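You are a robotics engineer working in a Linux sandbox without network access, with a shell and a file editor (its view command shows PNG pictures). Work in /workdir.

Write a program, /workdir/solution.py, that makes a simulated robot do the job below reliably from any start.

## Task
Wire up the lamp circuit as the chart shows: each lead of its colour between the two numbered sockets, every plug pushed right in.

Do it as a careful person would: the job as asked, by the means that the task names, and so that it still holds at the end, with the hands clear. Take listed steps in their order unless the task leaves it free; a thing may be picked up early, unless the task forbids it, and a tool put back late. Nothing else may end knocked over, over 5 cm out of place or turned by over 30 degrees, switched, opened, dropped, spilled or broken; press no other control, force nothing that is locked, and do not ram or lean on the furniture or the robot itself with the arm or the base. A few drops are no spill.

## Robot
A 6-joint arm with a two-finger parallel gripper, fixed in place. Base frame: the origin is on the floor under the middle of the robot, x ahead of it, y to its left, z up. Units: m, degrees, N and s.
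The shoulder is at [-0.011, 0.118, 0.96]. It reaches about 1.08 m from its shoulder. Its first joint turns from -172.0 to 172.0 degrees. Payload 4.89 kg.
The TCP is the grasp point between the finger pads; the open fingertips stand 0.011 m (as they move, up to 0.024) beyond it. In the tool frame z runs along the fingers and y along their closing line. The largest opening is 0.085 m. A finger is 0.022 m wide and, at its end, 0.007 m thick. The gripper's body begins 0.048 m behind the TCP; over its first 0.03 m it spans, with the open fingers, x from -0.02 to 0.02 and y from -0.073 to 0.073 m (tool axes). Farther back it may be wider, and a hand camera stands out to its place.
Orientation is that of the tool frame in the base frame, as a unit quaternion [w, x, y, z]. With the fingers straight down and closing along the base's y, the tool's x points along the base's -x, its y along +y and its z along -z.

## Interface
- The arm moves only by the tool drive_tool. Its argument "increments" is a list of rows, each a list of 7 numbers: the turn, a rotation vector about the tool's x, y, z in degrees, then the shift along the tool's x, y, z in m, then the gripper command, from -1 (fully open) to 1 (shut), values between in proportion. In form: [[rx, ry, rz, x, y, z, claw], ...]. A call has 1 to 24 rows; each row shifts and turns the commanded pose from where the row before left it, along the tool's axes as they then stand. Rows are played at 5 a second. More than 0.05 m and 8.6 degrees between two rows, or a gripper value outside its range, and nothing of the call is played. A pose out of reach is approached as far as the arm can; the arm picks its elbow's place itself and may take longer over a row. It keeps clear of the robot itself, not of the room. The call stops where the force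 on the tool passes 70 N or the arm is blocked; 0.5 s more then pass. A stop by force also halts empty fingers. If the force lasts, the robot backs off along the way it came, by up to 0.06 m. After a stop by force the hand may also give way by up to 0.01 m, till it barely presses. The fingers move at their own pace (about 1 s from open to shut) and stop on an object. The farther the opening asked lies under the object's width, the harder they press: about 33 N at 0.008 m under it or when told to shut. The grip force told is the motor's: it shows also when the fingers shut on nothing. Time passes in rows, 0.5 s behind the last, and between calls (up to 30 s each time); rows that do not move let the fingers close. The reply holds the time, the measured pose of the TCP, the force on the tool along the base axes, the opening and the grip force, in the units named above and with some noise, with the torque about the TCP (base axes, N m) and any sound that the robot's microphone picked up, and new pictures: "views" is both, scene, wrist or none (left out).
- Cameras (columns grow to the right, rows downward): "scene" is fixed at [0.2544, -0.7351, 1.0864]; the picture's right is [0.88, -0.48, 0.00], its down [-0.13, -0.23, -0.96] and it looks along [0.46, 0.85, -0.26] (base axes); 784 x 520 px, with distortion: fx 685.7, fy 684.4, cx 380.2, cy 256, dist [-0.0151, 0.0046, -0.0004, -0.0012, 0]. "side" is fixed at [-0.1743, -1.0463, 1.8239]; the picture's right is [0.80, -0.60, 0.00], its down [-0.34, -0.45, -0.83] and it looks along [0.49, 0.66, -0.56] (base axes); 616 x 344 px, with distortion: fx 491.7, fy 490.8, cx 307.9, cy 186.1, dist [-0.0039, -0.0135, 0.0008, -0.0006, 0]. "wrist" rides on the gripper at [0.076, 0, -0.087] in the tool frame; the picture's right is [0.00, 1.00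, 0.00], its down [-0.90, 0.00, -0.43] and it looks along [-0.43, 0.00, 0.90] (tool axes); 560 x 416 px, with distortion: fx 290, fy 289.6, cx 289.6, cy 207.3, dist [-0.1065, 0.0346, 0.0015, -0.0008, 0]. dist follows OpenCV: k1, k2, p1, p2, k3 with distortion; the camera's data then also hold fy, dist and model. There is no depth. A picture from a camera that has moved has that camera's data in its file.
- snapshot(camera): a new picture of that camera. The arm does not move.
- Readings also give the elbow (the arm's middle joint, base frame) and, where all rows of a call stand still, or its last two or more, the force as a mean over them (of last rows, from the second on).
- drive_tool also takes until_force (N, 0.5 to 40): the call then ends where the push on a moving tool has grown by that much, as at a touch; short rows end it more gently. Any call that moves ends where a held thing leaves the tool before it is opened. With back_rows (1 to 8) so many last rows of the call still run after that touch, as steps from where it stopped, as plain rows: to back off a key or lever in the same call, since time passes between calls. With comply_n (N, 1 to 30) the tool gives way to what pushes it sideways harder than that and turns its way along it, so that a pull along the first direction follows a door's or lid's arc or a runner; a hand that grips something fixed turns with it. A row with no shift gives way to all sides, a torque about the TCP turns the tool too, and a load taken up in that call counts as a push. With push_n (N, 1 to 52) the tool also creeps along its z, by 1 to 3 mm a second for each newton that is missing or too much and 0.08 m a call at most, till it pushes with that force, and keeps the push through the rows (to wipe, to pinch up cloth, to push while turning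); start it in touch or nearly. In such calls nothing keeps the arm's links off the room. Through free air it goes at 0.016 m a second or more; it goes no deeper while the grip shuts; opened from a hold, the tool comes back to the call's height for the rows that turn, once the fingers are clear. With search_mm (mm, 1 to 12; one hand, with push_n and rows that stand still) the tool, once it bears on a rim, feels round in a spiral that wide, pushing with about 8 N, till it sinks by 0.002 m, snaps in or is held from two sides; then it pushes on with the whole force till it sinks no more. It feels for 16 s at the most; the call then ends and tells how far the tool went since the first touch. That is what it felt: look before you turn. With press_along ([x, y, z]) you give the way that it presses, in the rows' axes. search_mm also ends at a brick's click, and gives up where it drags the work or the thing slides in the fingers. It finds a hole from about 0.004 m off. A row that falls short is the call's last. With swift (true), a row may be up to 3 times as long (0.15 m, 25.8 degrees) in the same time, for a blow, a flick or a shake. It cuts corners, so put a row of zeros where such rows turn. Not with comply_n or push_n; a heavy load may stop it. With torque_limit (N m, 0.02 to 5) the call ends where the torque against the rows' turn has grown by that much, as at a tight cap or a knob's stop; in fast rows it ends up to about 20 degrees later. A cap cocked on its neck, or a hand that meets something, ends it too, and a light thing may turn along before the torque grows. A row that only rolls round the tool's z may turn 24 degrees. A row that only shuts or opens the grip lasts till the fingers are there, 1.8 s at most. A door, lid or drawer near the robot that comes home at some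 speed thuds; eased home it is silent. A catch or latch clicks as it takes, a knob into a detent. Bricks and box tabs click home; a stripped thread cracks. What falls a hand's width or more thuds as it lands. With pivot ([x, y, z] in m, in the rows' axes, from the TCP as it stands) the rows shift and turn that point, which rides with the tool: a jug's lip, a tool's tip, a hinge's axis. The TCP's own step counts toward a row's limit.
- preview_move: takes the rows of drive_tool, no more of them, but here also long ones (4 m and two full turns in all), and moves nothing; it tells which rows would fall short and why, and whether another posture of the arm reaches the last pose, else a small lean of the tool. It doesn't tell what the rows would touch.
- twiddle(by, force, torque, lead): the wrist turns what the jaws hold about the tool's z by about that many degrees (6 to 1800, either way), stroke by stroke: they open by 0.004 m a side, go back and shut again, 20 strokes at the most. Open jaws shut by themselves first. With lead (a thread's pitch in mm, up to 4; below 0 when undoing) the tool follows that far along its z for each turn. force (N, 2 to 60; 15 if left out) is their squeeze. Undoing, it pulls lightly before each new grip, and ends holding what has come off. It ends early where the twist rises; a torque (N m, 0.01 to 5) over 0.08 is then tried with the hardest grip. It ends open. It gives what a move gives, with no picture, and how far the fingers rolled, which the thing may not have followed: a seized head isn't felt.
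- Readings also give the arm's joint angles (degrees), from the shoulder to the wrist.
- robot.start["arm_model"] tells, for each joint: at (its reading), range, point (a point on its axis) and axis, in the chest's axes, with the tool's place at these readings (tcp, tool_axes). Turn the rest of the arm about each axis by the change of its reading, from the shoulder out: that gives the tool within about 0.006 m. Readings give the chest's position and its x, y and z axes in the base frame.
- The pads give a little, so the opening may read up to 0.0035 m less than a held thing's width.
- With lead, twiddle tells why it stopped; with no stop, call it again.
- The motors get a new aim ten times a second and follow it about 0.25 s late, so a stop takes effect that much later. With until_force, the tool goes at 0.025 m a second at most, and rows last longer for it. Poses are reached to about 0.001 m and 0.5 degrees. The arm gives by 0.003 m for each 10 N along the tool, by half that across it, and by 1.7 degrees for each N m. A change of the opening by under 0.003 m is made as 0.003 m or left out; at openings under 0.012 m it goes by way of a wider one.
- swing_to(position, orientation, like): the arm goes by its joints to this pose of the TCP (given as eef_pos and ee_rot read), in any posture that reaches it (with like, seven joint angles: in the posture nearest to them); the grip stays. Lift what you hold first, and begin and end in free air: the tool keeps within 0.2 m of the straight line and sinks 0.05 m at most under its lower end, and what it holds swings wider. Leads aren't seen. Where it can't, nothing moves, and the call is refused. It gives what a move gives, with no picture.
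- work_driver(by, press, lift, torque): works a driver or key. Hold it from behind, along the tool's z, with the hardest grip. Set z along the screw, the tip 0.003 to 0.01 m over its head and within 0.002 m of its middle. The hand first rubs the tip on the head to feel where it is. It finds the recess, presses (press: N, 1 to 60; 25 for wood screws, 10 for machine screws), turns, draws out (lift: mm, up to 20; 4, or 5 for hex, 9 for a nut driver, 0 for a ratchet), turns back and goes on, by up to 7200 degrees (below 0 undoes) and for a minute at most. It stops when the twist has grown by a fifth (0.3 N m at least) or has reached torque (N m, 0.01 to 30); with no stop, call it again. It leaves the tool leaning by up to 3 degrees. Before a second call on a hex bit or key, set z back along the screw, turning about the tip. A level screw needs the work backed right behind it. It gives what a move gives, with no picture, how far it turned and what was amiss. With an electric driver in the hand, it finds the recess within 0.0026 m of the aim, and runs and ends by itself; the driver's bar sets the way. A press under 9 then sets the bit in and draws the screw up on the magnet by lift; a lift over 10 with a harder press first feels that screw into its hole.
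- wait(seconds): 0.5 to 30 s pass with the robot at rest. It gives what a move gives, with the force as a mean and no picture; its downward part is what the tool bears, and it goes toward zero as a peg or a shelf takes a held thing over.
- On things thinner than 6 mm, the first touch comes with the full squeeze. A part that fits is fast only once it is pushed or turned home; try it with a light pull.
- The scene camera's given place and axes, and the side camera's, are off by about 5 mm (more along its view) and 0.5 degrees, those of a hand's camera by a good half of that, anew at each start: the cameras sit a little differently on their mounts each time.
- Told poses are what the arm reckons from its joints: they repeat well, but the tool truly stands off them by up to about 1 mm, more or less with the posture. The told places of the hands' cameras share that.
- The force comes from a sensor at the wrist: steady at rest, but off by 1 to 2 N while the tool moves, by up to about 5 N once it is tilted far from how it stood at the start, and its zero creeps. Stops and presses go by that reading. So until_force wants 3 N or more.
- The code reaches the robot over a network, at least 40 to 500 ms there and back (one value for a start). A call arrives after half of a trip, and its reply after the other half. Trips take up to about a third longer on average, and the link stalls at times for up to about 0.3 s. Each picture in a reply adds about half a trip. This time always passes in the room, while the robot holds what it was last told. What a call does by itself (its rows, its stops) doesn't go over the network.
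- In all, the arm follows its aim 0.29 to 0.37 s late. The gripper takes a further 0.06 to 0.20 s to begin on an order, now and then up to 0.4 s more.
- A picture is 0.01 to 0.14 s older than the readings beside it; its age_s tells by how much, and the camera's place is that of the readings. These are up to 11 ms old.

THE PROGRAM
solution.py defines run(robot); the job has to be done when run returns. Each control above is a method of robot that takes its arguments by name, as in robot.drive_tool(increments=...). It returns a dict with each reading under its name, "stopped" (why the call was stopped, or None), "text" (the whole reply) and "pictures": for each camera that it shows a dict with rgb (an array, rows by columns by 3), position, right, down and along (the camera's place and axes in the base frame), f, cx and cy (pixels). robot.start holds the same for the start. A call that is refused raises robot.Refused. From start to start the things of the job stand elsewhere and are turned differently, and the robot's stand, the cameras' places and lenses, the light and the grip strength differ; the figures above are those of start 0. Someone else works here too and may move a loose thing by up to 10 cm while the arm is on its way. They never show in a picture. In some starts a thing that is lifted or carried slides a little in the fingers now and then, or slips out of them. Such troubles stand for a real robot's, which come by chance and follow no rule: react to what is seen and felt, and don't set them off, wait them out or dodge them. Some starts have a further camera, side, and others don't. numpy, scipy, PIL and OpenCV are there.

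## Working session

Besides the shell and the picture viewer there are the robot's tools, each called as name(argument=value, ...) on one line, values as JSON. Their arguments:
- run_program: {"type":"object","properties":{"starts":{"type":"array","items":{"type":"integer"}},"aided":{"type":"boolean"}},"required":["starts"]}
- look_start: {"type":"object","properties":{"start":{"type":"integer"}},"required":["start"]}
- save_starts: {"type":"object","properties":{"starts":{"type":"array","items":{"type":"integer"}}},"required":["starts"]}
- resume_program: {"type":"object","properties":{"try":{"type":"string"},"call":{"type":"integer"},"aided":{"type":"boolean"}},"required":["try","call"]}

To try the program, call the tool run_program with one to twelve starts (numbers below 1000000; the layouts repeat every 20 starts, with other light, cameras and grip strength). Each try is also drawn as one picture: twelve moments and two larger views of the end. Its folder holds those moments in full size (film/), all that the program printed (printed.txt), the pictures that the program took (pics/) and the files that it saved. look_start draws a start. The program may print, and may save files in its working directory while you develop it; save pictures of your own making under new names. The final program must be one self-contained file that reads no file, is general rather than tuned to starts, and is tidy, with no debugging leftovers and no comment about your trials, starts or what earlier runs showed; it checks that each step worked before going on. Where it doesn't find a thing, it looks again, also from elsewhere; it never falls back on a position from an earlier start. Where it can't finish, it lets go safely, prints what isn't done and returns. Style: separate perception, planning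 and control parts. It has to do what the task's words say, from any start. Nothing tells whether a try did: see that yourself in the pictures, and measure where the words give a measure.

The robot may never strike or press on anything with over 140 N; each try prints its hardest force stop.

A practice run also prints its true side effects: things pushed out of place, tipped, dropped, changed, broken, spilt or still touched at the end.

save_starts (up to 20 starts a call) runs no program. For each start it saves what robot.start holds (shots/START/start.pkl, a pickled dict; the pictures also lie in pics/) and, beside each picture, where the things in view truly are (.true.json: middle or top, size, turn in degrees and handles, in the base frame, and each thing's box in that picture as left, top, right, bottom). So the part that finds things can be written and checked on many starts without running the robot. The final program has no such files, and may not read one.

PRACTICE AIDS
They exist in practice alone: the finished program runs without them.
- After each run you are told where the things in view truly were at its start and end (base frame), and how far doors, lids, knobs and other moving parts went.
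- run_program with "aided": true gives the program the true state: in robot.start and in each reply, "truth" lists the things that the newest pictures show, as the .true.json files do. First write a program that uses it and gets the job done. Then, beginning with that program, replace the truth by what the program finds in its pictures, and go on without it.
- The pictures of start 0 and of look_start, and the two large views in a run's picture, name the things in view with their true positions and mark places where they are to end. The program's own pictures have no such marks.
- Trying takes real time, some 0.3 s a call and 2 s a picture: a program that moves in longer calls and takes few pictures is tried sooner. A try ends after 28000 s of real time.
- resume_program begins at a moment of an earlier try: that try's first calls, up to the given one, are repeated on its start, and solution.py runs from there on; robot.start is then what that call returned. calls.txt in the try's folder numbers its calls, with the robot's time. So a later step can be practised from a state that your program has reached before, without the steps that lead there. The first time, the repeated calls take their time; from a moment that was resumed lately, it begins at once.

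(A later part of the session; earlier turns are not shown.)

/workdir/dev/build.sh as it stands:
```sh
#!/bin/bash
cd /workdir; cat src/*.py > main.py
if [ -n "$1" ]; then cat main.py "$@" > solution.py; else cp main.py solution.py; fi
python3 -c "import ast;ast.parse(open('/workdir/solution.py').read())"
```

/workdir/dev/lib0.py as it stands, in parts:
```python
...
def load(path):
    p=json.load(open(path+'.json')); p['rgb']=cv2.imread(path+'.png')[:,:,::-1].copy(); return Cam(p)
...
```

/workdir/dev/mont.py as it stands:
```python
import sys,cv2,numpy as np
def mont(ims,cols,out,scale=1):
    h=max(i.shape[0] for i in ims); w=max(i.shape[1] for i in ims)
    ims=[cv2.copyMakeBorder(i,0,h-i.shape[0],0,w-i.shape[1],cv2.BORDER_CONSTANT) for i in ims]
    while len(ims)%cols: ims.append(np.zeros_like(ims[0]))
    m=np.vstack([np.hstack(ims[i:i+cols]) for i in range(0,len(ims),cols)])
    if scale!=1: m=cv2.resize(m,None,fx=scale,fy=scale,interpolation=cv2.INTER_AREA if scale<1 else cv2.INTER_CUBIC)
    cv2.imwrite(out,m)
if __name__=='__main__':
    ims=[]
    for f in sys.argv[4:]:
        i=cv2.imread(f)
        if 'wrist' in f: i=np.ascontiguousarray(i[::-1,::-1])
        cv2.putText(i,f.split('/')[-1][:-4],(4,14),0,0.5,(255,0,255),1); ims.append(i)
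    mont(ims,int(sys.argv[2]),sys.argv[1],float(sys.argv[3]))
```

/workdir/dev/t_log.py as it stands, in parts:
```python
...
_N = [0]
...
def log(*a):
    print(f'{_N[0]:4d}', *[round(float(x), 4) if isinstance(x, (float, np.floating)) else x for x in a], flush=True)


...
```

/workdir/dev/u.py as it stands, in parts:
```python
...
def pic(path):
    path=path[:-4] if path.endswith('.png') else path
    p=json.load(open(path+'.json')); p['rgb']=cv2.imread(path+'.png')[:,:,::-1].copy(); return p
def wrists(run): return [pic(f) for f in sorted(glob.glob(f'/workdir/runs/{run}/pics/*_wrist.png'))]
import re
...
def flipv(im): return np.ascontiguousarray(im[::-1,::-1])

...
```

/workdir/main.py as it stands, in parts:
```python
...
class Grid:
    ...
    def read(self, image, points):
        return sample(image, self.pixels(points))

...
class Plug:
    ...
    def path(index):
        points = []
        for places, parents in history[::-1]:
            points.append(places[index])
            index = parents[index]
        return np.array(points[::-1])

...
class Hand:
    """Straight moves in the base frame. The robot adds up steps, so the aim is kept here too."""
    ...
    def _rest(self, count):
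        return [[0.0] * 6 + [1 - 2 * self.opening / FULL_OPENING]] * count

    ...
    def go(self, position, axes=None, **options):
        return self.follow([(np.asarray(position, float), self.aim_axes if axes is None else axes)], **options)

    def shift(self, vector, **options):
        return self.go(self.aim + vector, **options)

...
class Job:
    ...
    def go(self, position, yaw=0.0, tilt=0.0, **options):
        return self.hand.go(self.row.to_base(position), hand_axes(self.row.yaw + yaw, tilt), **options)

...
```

```bash
cd /workdir && grep -v "push\|released\| try " runs/008_start0/printed.txt | head -75 | cut -c1-170; ls runs/008_start0/*.jpg | wc -l; python3 dev/mont.py v/a.png 3 0.55 $(ls runs/008_start0/ov_*.jpg)
```

```text
   6 == seated []
   9 leads red2:2.1 red2:2.1 yel2:1.8 yel2:2.0 gre2:1.9 blu2:2.0 bla2:1.7 | move ('red', array([-121.,  347.]), 22, 2)
  11 fit [-124.   346.     6.4] 22.6 1.3 0.096 0.29
  15 grip True [-128.   345.5   26.2] [-127.9  345.5   26.3] 0.0125 [ 0.3 -0.6  0. ]
  20 front [-7.6  1.5 -0.2] 0.0125 [ 0.3 -0.3  0.7]
  24    ! snap None
  27 == seated [2]
  30 leads red2:3.1 red2:2.1 yel2:1.8 yel2:2.0 gre2:1.8 blu2:2.0 bla2:1.7 | move ('red', array([-80., 314.]), 43, 3)
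  32 fit [-81.7 312.5   6.1] 46.5 2.0 0.16 0.52
  36 grip False [-84.  309.8  27.8] [-85.2 309.1  27.7] 0.0125 [ 0.2 -0.8  2.8]
  41 front [-7.9 -0.5 -0.2] 0.0125 [-0.2 -0.2  0.3]
  45    ! snap None
  48 == seated [2, 3]
  51 leads red2:2.1 yel2:1.8 yel2:2.0 gre2:1.9 blu2:2.0 bla2:1.7 | move ('blue', array([-190., -328.]), -32, 14)
  53 fit [-192.1 -327.2    6.3] -32.4 1.5 0.088 0.28
  57 grip True [-193.9 -326.3   25.1] [-194.  -326.3   25.2] 0.0125 [-0.2 -0.2  0.9]
  62 front [-6.4 -0.8 -0.8] 0.0125 [-0.9 -0.1  0.8]
  71    ! snap None
  74 == seated [2, 3, 14]
  77 leads red2:2.1 yel2:1.8 yel2:2.0 gre2:1.9 blu2:3.1 bla2:1.7 | move ('blue', array([-134., -252.]), 43, 12)
  79 fit [-135.1 -253.5    6.1] 42.3 1.0 0.098 0.35
  83 grip True [-136.9 -255.9   26. ] [-136.9 -255.9   26. ] 0.0125 [-0.5 -0.3  0.6]
  88 front [-7.1 -0.3  0.7] 0.0125 [ 0.3 -0.4  0.8]
  93    ! snap None
  96 == seated [2, 3, 12, 14]
  99 leads red2:2.1 yel2:1.8 yel2:2.0 gre2:1.9 bla2:1.7 | move ('yellow', array([-200., -215.]), -24, 11)
 101 fit [-201.4 -214.2    5.9] -26.1 1.3 0.092 0.32
 105 grip True [-205.3 -213.2   26.4] [-205.3 -213.2   26.4] 0.0125 [-0.3 -0.3  0.7]
 110 front [-7.2  0.7  0.1] 0.0125 [ 0.1 -0.3  0.3]
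 122    ! snap None
 125 == seated [2, 3, 11, 12, 14]
 128 leads red2:2.1 yel2:3.0 yel2:2.0 gre2:1.9 bla2:1.7 | move ('yellow', array([-137., -112.]), 36, 8)
 130 fit [-137.8 -112.4    5.6] 36.1 0.7 0.098 0.37
 134 grip True [-140.8 -114.5   24.6] [-140.8 -114.5   24.8] 0.0125 [-0.5 -0.2  0.8]
 139 front [-6.5  0.4 -1. ] 0.0119 [-0.5  0.1  0.6]
 142    ! snap None
 145 == seated [2, 3, 8, 11, 12, 14]
 148 leads red2:2.1 yel2:2.0 gre2:1.9 bla2:1.6 | move ('green', array([-76., 233.]), -19, 10)
 150 fit [-76.4 233.2   7. ] -19.1 1.7 0.119 0.24
 154 grip False [-76.8 234.6  29.3] [-75.8 233.4  30.8] 0.002 [ 6.4 -1.3  5.1]
 156 == seated [2, 3, 8, 11, 12, 14]
 159 leads red2:2.1 yel2:2.0 gre2:1.5 bla2:1.6 | move ('green', array([-76., 286.]), -160, 10)
 161 == seated [2, 3, 8, 11, 12, 14]
 164 leads red2:2.1 yel2:2.0 gre2:1.9 bla2:1.6 | move ('green', array([-58., 292.]), 13, 10)
 166 fit [-57.  289.8   5.6] 7.0 0.2 0.139 0.03
 170 grip True [-63.4 288.5  24.6] [-63.4 288.5  24.9] 0.0125 [-0.1  0.1  2.1]
 172    ! thud stopped in row 5: the force on the tool passed its limit at 82 N (the readings are from after the stop); the commanded pose is now the measured one
 173    ! None stopped in row 5: the force on the tool passed its limit at 87 N (the readings are from after the stop); the commanded pose is now the measured one
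 174    ! None stopped in row 4: the force on the tool passed its limit at 79 N (the readings are from after the stop); the commanded pose is now the measured one
 176 front [-5.1  1.6 -1.5] 0.0 [-0.5  0.3  0.5]
 178 == seated [2, 3, 8, 11, 12, 14]
 181 leads red2:2.1 yel2:2.0 gre2:2.0 bla2:1.6 | move ('green', array([-71., 279.]), -20, 10)
 183 fit [-72.5 279.3   6.6] -21.5 1.2 0.09 0.24
 187 grip False [-77.9 282.2  24.8] [-77.9 282.2  25. ] 0.0125 [-0.3  0.4  1.7]
 192 front [-7.8 -0.6 -0.9] 0.0125 [-0.4  0.   0.7]
 196    ! snap None
 199 == seated [2, 3, 8, 10, 11, 12, 14]
 202 leads red2:2.0 yel2:2.0 gre2:2.6 bla2:1.6 | move ('green', array([-110.,  200.]), 79, 13)
 204 fit [-111.6  193.3    5.7] 79.1 2.1 0.118 1.07
 208 grip False [-112.8  189.3   28.4] [-112.4  189.3   28.2] 0.0125 [-0.4 -0.1  2.4]
 211    ! thud stopped in row 17: the held thing left the tool; the commanded pose is now the measured one
 213 front [-7.8  0.2 -0.2] 0.0 [-0.2 -0.6  1.1]
 215 == seated [2, 3, 8, 10, 11, 12, 14]
 218 leads red2:2.1 yel2:2.0 gre1:1.4 bla2:1.6 | move ('red', array([-129.,   95.]), 17, 5)
 220 fit [-131.8   94.     7.2] 15.7 1.2 0.09 0.23
 224 grip True [-135.9   94.1   26.7] [-135.9   94.1   26.8] 0.0125 [ 0.  -0.1  1. ]
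 229 front [-8.5  0.9  0.3] 0.0125 [-0.2  0.7  1.3]
 234    ! snap None
 237 == seated [2, 3, 5, 8, 10, 11, 12, 14]
 240 leads red2:3.1 yel2:2.0 gre1:1.4 bla2:1.6 | move ('red', array([-134.,  141.]), 6, 0)
 242 fit [-137.5  140.5    6.7] 3.8 1.8 0.085 0.21
 246 grip True [-141.5  140.4   26.2] [-141.5  140.4   26.2] 0.0125 [-0.3  0.3  1.4]
 251 front [-6.8  0.  -0.7] 0.0125 [-0.4 -0.3  0.2]
 254    ! snap None
 257 == seated [1, 2, 3, 5, 8, 10, 11, 12, 14]
18
```

View /workdir/v/a.png

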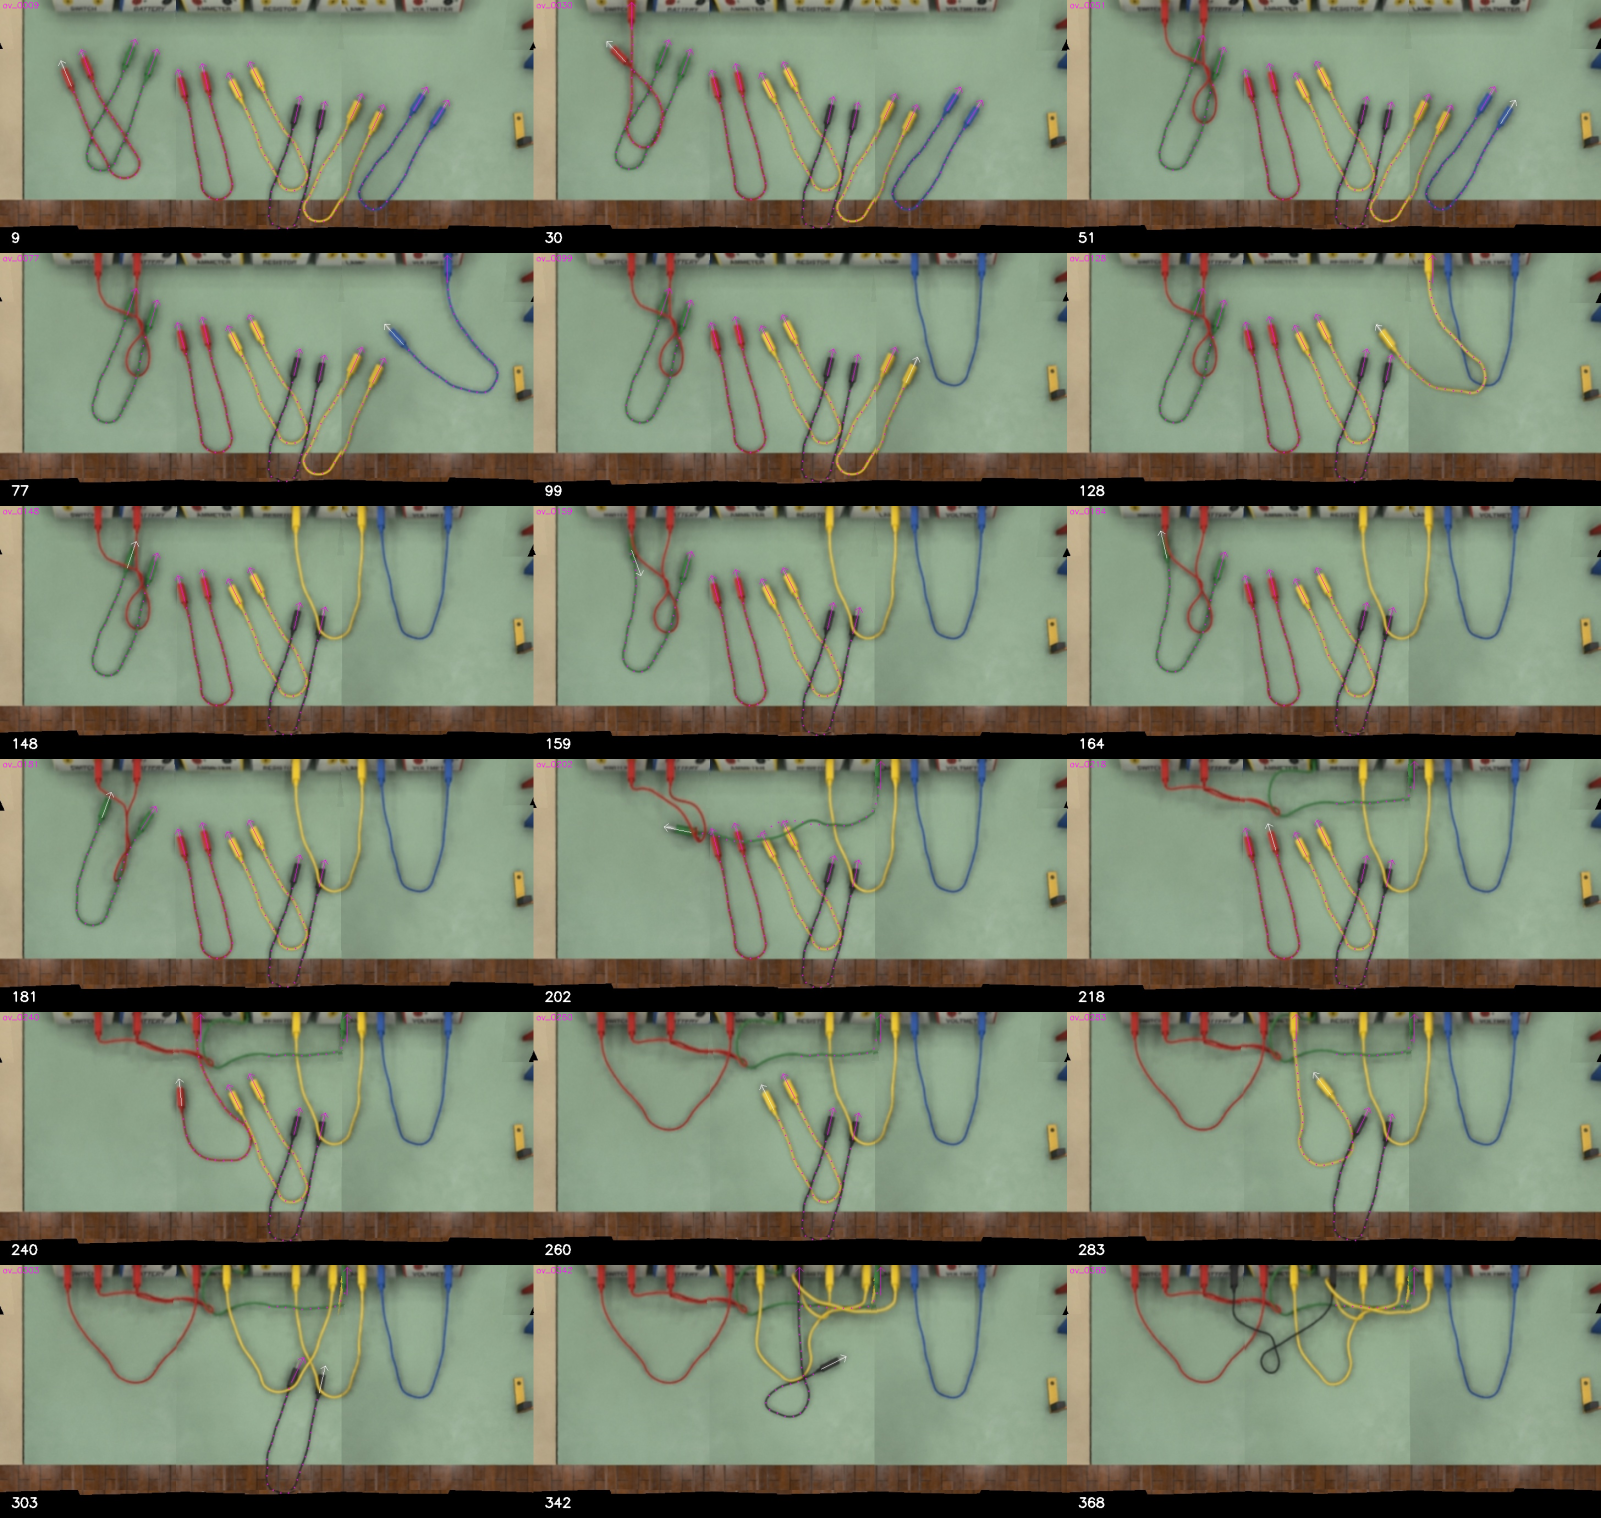

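```bash
cd /workdir && python3 dev/mont.py v/a.png 3 0.5 $(ls runs/008_start3/ov_*.jpg | head -9) $(ls runs/008_start4/ov_*.jpg | head -21 | awk 'NR<=9 || NR>15'); grep -h "!\|grip F" runs/008_start[34]/printed.txt | grep -v snap | cut -c1-150 | head -8;  grep -h "!\|grip F" runs/008_start4/printed.txt | grep -v snap | cut -c1-150 | head -20; grep -h "push" runs/008_start*/printed.txt | grep snap | awk '{print $3}' | sort | uniq -c
```

```text
  98 grip False [ -66.8 -327.    30.3] [ -67.2 -327.7   30.4] 0.0123 [ 0.7 -0.8  2.7]
 136 grip False [-106.2 -225.    36.3] [-106.2 -225.    36.6] 0.0123 [ 0.1 -0.1  1.3]
 198 grip False [ -98.9 -186.7   36.3] [ -98.9 -186.6   36.3] 0.0 [-0.1 -0.2 -0.2]
 209 grip False [ -90.3 -185.9   36.4] [ -90.  -186.    37.6] 0.0 [ 0.7 -0.3  3.5]
 220 grip False [ -89.2 -192.3   36.3] [ -89.  -192.4   37.1] 0.0 [ 0.1 -1.1  2.4]
 231 grip False [ -89.8 -191.8   36. ] [ -89.9 -191.7   36.1] 0.0 [ 0.  -0.5  0. ]
 242 grip False [ -90.3 -191.6   36.2] [ -90.4 -191.6   37.1] 0.0 [ 0.5 -0.8  2. ]
 253 grip False [ -90.7 -190.6   36.2] [ -90.8 -190.9   37. ] 0.0 [ 0.  -0.5  2.3]
 225 grip False [-108.3  202.5   36.3] [-108.8  202.2   36.2] 0.0 [0.2 0.1 0.2]
 236 grip False [-109.   202.5   36.3] [-109.   202.5   36.3] 0.0 [-0.1 -1.   0.1]
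 247 grip False [-110.2  202.7   36.2] [-110.3  202.7   36.3] 0.0 [-0.1 -0.9 -0.2]
 258 grip False [-107.2  201.7   36.4] [-107.2  201.5   37.2] 0.0 [-0.6 -1.5  2.4]
 269 grip False [-108.8  199.3   34.5] [-108.3  199.2   36.6] 0.0 [ 0.1 -2.5  3.9]
 280 grip False [-106.8  200.7   35.8] [-107.2  201.8   36.2] 0.0 [-0.6 -0.5  0.6]
 291 grip False [-105.3  201.2   35. ] [-105.7  201.6   36.4] 0.0 [-1.4 -1.6  3.7]
 302 grip False [-103.9  202.8   35.3] [-104.4  203.4   36.4] 0.0 [-1.6 -1.5  5.7]
 313 grip False [-102.8  203.5   35.4] [-103.3  204.3   36. ] 0.0 [-0.7 -1.2  2.4]
 324 grip False [-102.8  203.9   34.4] [-102.2  204.3   36.5] 0.0 [-0.4  0.4  3.5]
 335 grip False [-102.5  200.6   29.5] [-102.5  200.6   29.5] 0.0124 [-0.7 -0.5  0.4]
 474 grip False [  -5.9 -198.9   62.4] [  -5.9 -198.9   63.3] 0.0229 [-4.7 -2.1  5.4]
      7 0.018
      8 0.02
      5 0.022
      2 0.024
      1 0.028
```

View /workdir/v/a.png

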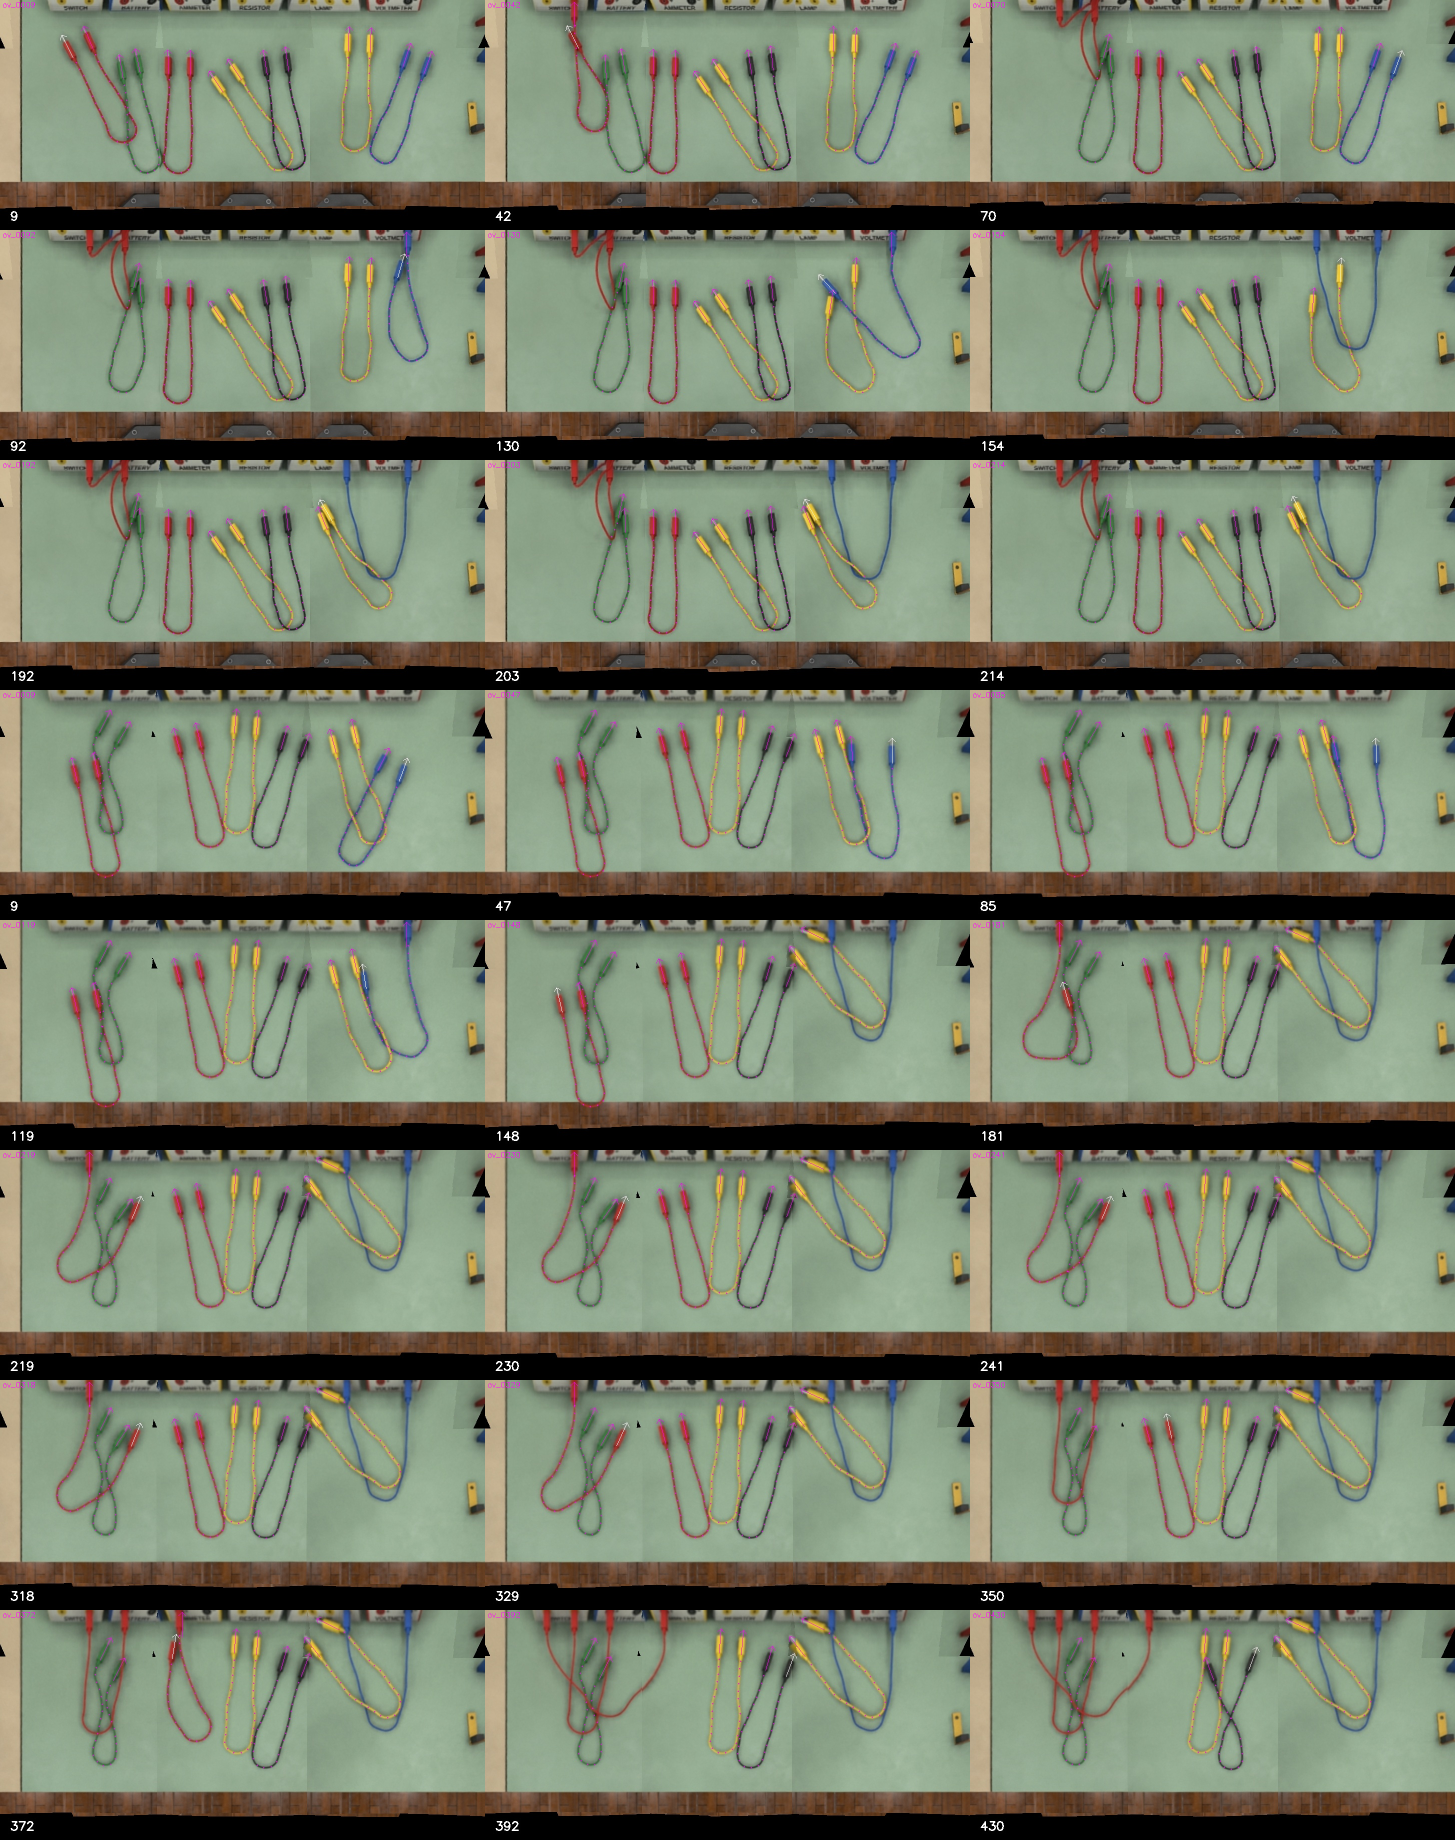

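```bash
cd /workdir && for s in 0 3 4; do echo S$s; python3 - <<EOF
import re
out=''
for l in open('runs/008_start$s/printed.txt'):
    l=l.strip()
    if ' fit ' in l: f=re.findall(r'-?\d+\.?\d*',l); fit=f'z{f[3]} p{f[5]}'
    if ' leads' in l: col=l.split("('")[-1][:3]
    if ' grip ' in l: g=re.findall(r'-?\d+\.?\d*',l); gz=g[3]+'>'+g[6]
    if ' front ' in l: print(out); out=l.split()[0]+' '+col+' '+fit+' g'+gz
    if ' try ' in l:
        f=re.findall(r'-?\d+\.?\d*',l); out+=f" |{'T' if 'True' in l else 'F'} {f[3]},{f[4]},{f[5]}"
    if ' push ' in l and 'snap' in l:
        f=re.findall(r'-?\d+\.?\d*',l); out+=f" SNAP {f[2]},{f[3]},{f[4]} F{f[5]},{f[7]}"
print(out)
EOF
done
```

```text
S0

20 red z6.4 p1.3 g26.2>26.3 |T 7.4,0.3,-0.6 SNAP 16.3,0.1,-0.6 F-11.6,2.3
41 red z6.1 p2.0 g27.8>27.7 |T 7.2,-0.4,-0.7 SNAP 15.2,-0.2,-0.4 F-13.9,3.
62 blu z6.3 p1.5 g25.1>25.2 |F -0.5,-0.7,-1.8 |F -2.,0.1,2.9 |T 8.9,-0.1,-2.5 SNAP 15.9,0.1,-2.2 F-7.5,-1.6
88 blu z6.1 p1.0 g26.>26. |F 6.,-0.1,-0.5 SNAP 16.5,-0.4,-0.1 F-13.4,0.8
110 yel z5.9 p1.3 g26.4>26.4 |F 0.2,0.2,-0.2 |F -2.1,0.3,2.8 |F -1.3,0.1,-1.7 |T 8.3,0.2,-0.5 SNAP 15.8,-0.1,-0.3 F-9.3,1.
139 yel z5.6 p0.7 g24.6>24.8 |T 8.2,-0.3,-2.4 SNAP 14.9,-0.2,-2.2 F-12.4,0.1
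176 gre z5.6 p0.2 g24.6>24.9
192 gre z6.6 p1.2 g24.8>25. |T 7.2,-0.3,-0.7 SNAP 16.3,-0.2,-0.7 F-12.5,3.1
213 gre z5.7 p2.1 g28.4>28.2
229 red z7.2 p1.2 g26.7>26.8 |T 6.8,-0.2,-0.2 SNAP 16.6,-0.1,0. F-16.6,0.6
251 red z6.7 p1.8 g26.2>26.2 |T 8.4,0.,-1. SNAP 15.8,0.1,-0.6 F-9.6,1.2
271 yel z5.7 p0.7 g25.1>25. |T 8.6,-0.1,-0.7 SNAP 16.7,0.,-1.7 F-25.1,5.8
294 yel z5.9 p0.7 g25.>25. |T 8.3,-0.3,-1.2 SNAP 15.5,-0.3,-0.7 F-9.2,4.3
314 bla z2. p0.3 g24.9>24.9 |F -0.3,0.4,-0.7 |F -0.2,-0.8,1.4 |F -0.1,0.2,-1.4 |F -0.2,1.9,-0.4 |F -0.2,-2.,0.6 |F -0.1,0.1,3.1 |T 8.4,0.1,-4.5 SNAP 17.1,0.2,-4.4 F-10.6,-0.8
353 bla z6.3 p0.9 g26.8>26.9 |F -2.3,0.8,2. |F -2.2,-0.1,0.5 |T 8.5,-0.1,-2.5 SNAP 14.7,-0.1,-1.9 F-12.9,1.2
S3

20 red z6.5 p1.3 g26.6>26.6 |F -0.2,-0.1,-0.1 |F -1.5,0.6,2.6 |F -0.9,-0.3,-2.3 |F -1.8,2.4,-0.1 |T 8.1,-1.1,-0.5 SNAP 16.5,-1.,-0.6 F-13.5,2.3
53 red z6.4 p3.8 g26.5>26.4 |F -0.9,-0.4,0.6 |F 7.1,-0.8,1.1 SNAP 22.6,-0.4,0.1 F-36.,-0.1
81 blu z6. p2.1 g25.8>25.8 |F 6.7,-0.1,-0.7 SNAP 15.8,-0.6,-0.2 F-14.6,0.6
103 blu z6.8 p1.2 g30.3>30.4 |F -1.5,0.1,-0.5 |F 3.7,-0.6,3.5 |F -0.2,0.2,-2.6 |F 1.8,2.,0.3 |F 1.,-2.1,-0.8 |F 5.3,0.3,4.8 |F -1.1,-0.3,-4.5
141 blu z15. p3.5 g36.3>36.6 |F -0.7,-0.2,-0.3 |T 8.4,-0.4,0.6 SNAP 16.,-0.1,0.7 F-14.6,0.6
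165 yel z6.6 p2.3 g26.>26.1 |F 5.7,-0.2,-0.9 |F -1.1,1.,1.8 |F 0.2,-0.4,-0.8 |F -0.9,1.8,-0.9 |F 4.7,-0.8,-0.2 |F -1.4,-1.2,4.1 |F -1.3,-0.1,-3.8
S4

20 blu z7. p1.7 g25.6>25.8 |F 4.7,-0.1,-0.6 |F -2.,1.6,2.3 |F 3.8,-0.2,-1.2 |F 5.4,0.2,-0.3 |F 5.6,-0.8,-0.9 |F -1.9,0.4,4.6 |F -2.,-0.3,-3.6
58 blu z6.9 p2.1 g25.2>25.1 |F 5.6,-0.2,-0.8 |F 0.5,-0.1,0.6 |F 4.7,-0.,-0.4 |F -2.,2.9,0.8 |F -0.5,-1.5,-0.6 |F -1.7,-0.5,3.6 |F -1.7,0.1,-4.1
96 blu z6.5 p2.0 g26.2>26.3 |F 4.9,0.1,-0.3 |F -1.5,1.1,2.7 |F -0.4,-0.2,-1.1 |F 0.2,0.6,-0.3 |F 6.1,-0.4,0.1 SNAP 16.3,-0.9,-0.4 F-15.2,2.3
130 blu z7.5 p0.3 g24.5>25.4 |F 0.7,4.1,1.3 |F 1.,0.2,2. |F 6.3,-0.2,-3.4 SNAP 24.2,-0.3,-4.1 F-21.7,-8.4
159 red z5.8 p1.3 g26.4>26.5 |F -1.5,2.2,0.4 |F -1.4,-0.5,2.6 |F -0.5,-0.2,-2.1 |F -0.7,1.3,-0.6 |T 8.1,-0.7,-0.7 SNAP 16.5,-0.9,-0.3 F-12.6,-0.3
192 red z5.7 p1.4 g26.>26.9 |F 2.2,-0.3,-0.1 |F 1.2,-0.2,1.2 |F -3.4,0.8,-0.6 |F -3.7,2.1,-0.7 |F -2.2,-1.1,1. |F 1.5,-0.5,1.3 |F -3.7,-0.2,-2.
340 red z6.7 p1.2 g29.5>29.5 |T 7.6,-0.1,-0.3 SNAP 16.2,-0.1,-0.2 F-12.4,2.8
361 red z6.5 p1.2 g26.6>26.7 |F 6.5,-0.4,-0.3 SNAP 16.5,-0.6,-0.4 F-16.4,0.9
383 red z6.7 p1.7 g26.6>26.7 |F 7.,-0.5,-0.3 SNAP 12.5,-0.3,-0.3 F-16.3,4.3
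403 bla z3.8 p1.8 g28.4>28.4 |F -1.2,-0.7,2.5 |F -1.3,0.4,1.9 |F 0.4,-0.3,-2.1 |F -0.4,1.4,-0.5 |F 0.8,-0.7,-1. |F -1.3,-0.4,5.8 |F -1.1,0.,-4.3
441 bla z4.3 p2.1 g24.8>24.8 |F 5.4,0.2,-1.2 |F -1.5,0.9,3.2 |F -0.6,-0.1,-2.3 |F -0.4,1.2,-0.6 |F 5.7,-0.6,-0.9 |F -1.4,-0.5,5.4 |F -1.8,-0.2,-4.5
```

```bash
cd /workdir && python3 - <<'EOF'
s=open('dev/t_log.py').read()
s=s.replace('''    print(f'{_N[0]:4d}', *[round(float(x), 4) if isinstance(x, (float, np.floating)) else x for x in a], flush=True)''','''    with open('log.txt', 'a') as f:
        print(f'{_N[0]:4d}', *[round(float(x), 4) if isinstance(x, (float, np.floating)) else x for x in a], file=f)''')
open('dev/t_log.py','w').write(s)
EOF
cat > dev/t_search.py <<'EOF'

def run(robot):
    np.set_printoptions(precision=1,suppress=True,linewidth=200)
    h=Hand(robot); h.opening=0
    e=h.position+np.array([0.007,0,0]); A=h.axes
    for d in [(0,0),(2,0),(-3,0),(0,3),(0,-3),(3,3),(-2,-4),(0,0)]:
        h.go(e+np.r_[-7,d]/1000,A,step=0.005); h.go(e+np.r_[-3,d]/1000,A,step=0.005)
        t=h.reply['time_s']
        r=robot.drive_tool(increments=h._rest(4),push_n=14,search_mm=6,press_along=[-1,0,0]); h.reply=r; h.aim=h.position
        print(d,round(r['time_s']-t,1),(h.position-e)*1e3,h.force,h.width,r.get('heard'),r['stopped'],[l for l in r['text'].split('\n') if 'search' in l or 'felt' in l or 'sank' in l][:1] if d in((2,0),(0,3)) else '')
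        h.shift([-0.007-(h.position-e)[0],0,0],step=0.003,look=True)
    print(list(r))
EOF
dev/build.sh dev/t_search.py
```

```text
(no output)
```

resume_program(try="008_start4", call=20)

```text
start 4: the program ran to its end; ended at 124 s after 32 calls; force stops 0; side effects: lead blue b is still touched; picture: runs/009_start4/film.png
truly, at the start (base frame, m): red lead middle [0.587, -0.012, 0.742]; red plug middle [0.707, 0.039, 0.746], turned -77.0 degrees; red plug middle [0.717, -0.004, 0.746], turned -77.0 degrees; red lead middle [0.528, 0.195, 0.742]; red plug middle [0.649, 0.244, 0.746], turned -77.0 degrees; red plug middle [0.658, 0.201, 0.746], turned -77.0 degrees; yellow lead middle [0.593, -0.33, 0.743]; yellow plug middle [0.706, -0.273, 0.746], turned -77.0 degrees; yellow plug middle [0.725, -0.315, 0.746], turned -77.0 degrees; yellow lead middle [0.616, -0.087, 0.742]; yellow plug middle [0.745, -0.075, 0.746], turned -94.0 degrees; yellow plug middle [0.742, -0.119, 0.746], turned -94.0 degrees; black lead middle [0.584, -0.154, 0.742]; black plug middle [0.713, -0.172, 0.746], turned -107.0 degrees; black plug middle [0.7, -0.214, 0.746], turned -108.0 degrees; green lead middle [0.615, 0.179, 0.744]
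truly, at the end (base frame, m): red lead middle [0.587, -0.012, 0.742]; red plug middle [0.707, 0.039, 0.746], turned -77.0 degrees; red plug middle [0.717, -0.004, 0.746], turned -77.0 degrees; red lead middle [0.528, 0.195, 0.742]; red plug middle [0.649, 0.244, 0.746], turned -77.0 degrees; red plug middle [0.658, 0.201, 0.746], turned -77.0 degrees; yellow lead middle [0.594, -0.333, 0.743]; yellow plug middle [0.706, -0.273, 0.746], turned -77.0 degrees; yellow plug middle [0.725, -0.315, 0.746], turned -77.0 degrees; yellow lead middle [0.616, -0.087, 0.742]; yellow plug middle [0.745, -0.075, 0.746], turned -94.0 degrees; yellow plug middle [0.742, -0.119, 0.746], turned -94.0 degrees; black lead middle [0.584, -0.154, 0.742]; black plug middle [0.713, -0.172, 0.746], turned -107.0 degrees; black plug middle [0.7, -0.214, 0.746], turned -108.0 degrees; green lead middle [0.615, 0.179, 0.744]
(0, 0) 5.5 [10.  -0.8  0.7] [-1.6 -0.9 -0.1] 0.0124 None stopped in row 4: it sank and bears again, or is held from two sides; the commanded pose is now the measured one 
(2, 0) 4.8 [ 7.4 -0.1  1.8] [-0.8 -0.2 -0.1] 0.0124 None stopped in row 4: it sank and bears again, or is held from two sides; the commanded pose is now the measured one ['stopped in row 4: it sank and bears again, or is held from two sides; the commanded pose is now the measured one']
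(-3, 0) 3.5 [ 9.2 -1.7  0.9] [-0.8  0.1 -0.6] 0.0124 None stopped in row 4: it sank and bears again, or is held from two sides; the commanded pose is now the measured one 
(0, 3) 3.3 [ 6.3 -1.3  1.9] [-1.2 -1.4 -0.3] 0.0124 None stopped in row 4: it sank and bears again, or is held from two sides; the commanded pose is now the measured one ['stopped in row 4: it sank and bears again, or is held from two sides; the commanded pose is now the measured one']
(0, -3) 7.5 [ 6.8 -1.4  1.5] [-1.4  0.4  0.7] 0.0124 None stopped in row 4: it sank and bears again, or is held from two sides; the commanded pose is now the measured one 
(3, 3) 5.0 [ 4.1 -1.   3.7] [-2.5 -0.8 -0.2] 0.0124 None stopped in row 4: it sank and bears again, or is held from two sides; the commanded pose is now the measured one 
(-2, -4) 11.6 [ 5.2 -1.8  2.2] [-0.7  0.1 -0.3] 0.0124 None stopped in row 4: it sank and bears again, or is held from two sides; the commanded pose is now the measured one 
(0, 0) 4.7 [ 3.4 -1.7  3.4] [-1.  -0.4 -0.2] 0.0124 None stopped in row 4: it sank and bears again, or is held from two sides; the commanded pose is now the measured one 
['stopped', 'text', 'time_s', 'eef_pos', 'ee_rot', 'force', 'mean force', 'torque', 'grip_width', 'grasp_force', 'joint angles', 'elbow', "joints allow a turn about the tool's z of", 'the tool went since the first touch', 'chest position', 'chest axes', 'stopped in row 4', 'pictures']
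```

```bash
cd /workdir && ls runs/009_start4/pics | grep png | tr '\n' ' '; ls runs/008_start0/pics | grep wrist.png | head -30 | tr '\n' ' '; python3 - <<'EOF'
import sys; sys.path[:0]=['dev']
from u import *
def crop(f):
    p=pic(f); im=p['rgb'][:,:,::-1]; cx,cy=int(p['cx']),int(p['cy'])
    c=flipv(im[cy-45:cy+125,cx-35:cx+35]); c=cv2.resize(c,None,fx=2.6,fy=2.6,interpolation=cv2.INTER_CUBIC)
    cv2.putText(c,f.split('/')[-1][:3],(2,14),0,0.5,(255,0,255),1); return c
a=sorted(glob.glob('runs/009_start4/pics/*_wrist.png'))
r='runs/008_start0/pics/'
import pickle
P=pickle.load(open('runs/008_start0/pics.pkl','rb')); files=sorted(glob.glob(r+'*_wrist.png'))[1:]
print(len(P),len(files))
idx={p[0]:f for p,f in zip(P,files)}
mont([crop(f) for f in a[:9]]+[crop(idx[k]) for k in (105,106,110,187,188,192,309,310,314)],9,'v/a.png')
EOF
```

```text
028_wrist.png 033_wrist.png 038_wrist.png 043_wrist.png 048_wrist.png 053_wrist.png 058_wrist.png 063_wrist.png 068_wrist.png 000_wrist.png 001_wrist.png 002_wrist.png 004_wrist.png 005_wrist.png 006_wrist.png 008_wrist.png 009_wrist.png 011_wrist.png 012_wrist.png 014_wrist.png 016_wrist.png 021_wrist.png 022_wrist.png 027_wrist.png 034_wrist.png 037_wrist.png 038_wrist.png 039_wrist.png 041_wrist.png 043_wrist.png 048_wrist.png 049_wrist.png 054_wrist.png 061_wrist.png 064_wrist.png 065_wrist.png 067_wrist.png 068_wrist.png 070_wrist.png 166 166
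```

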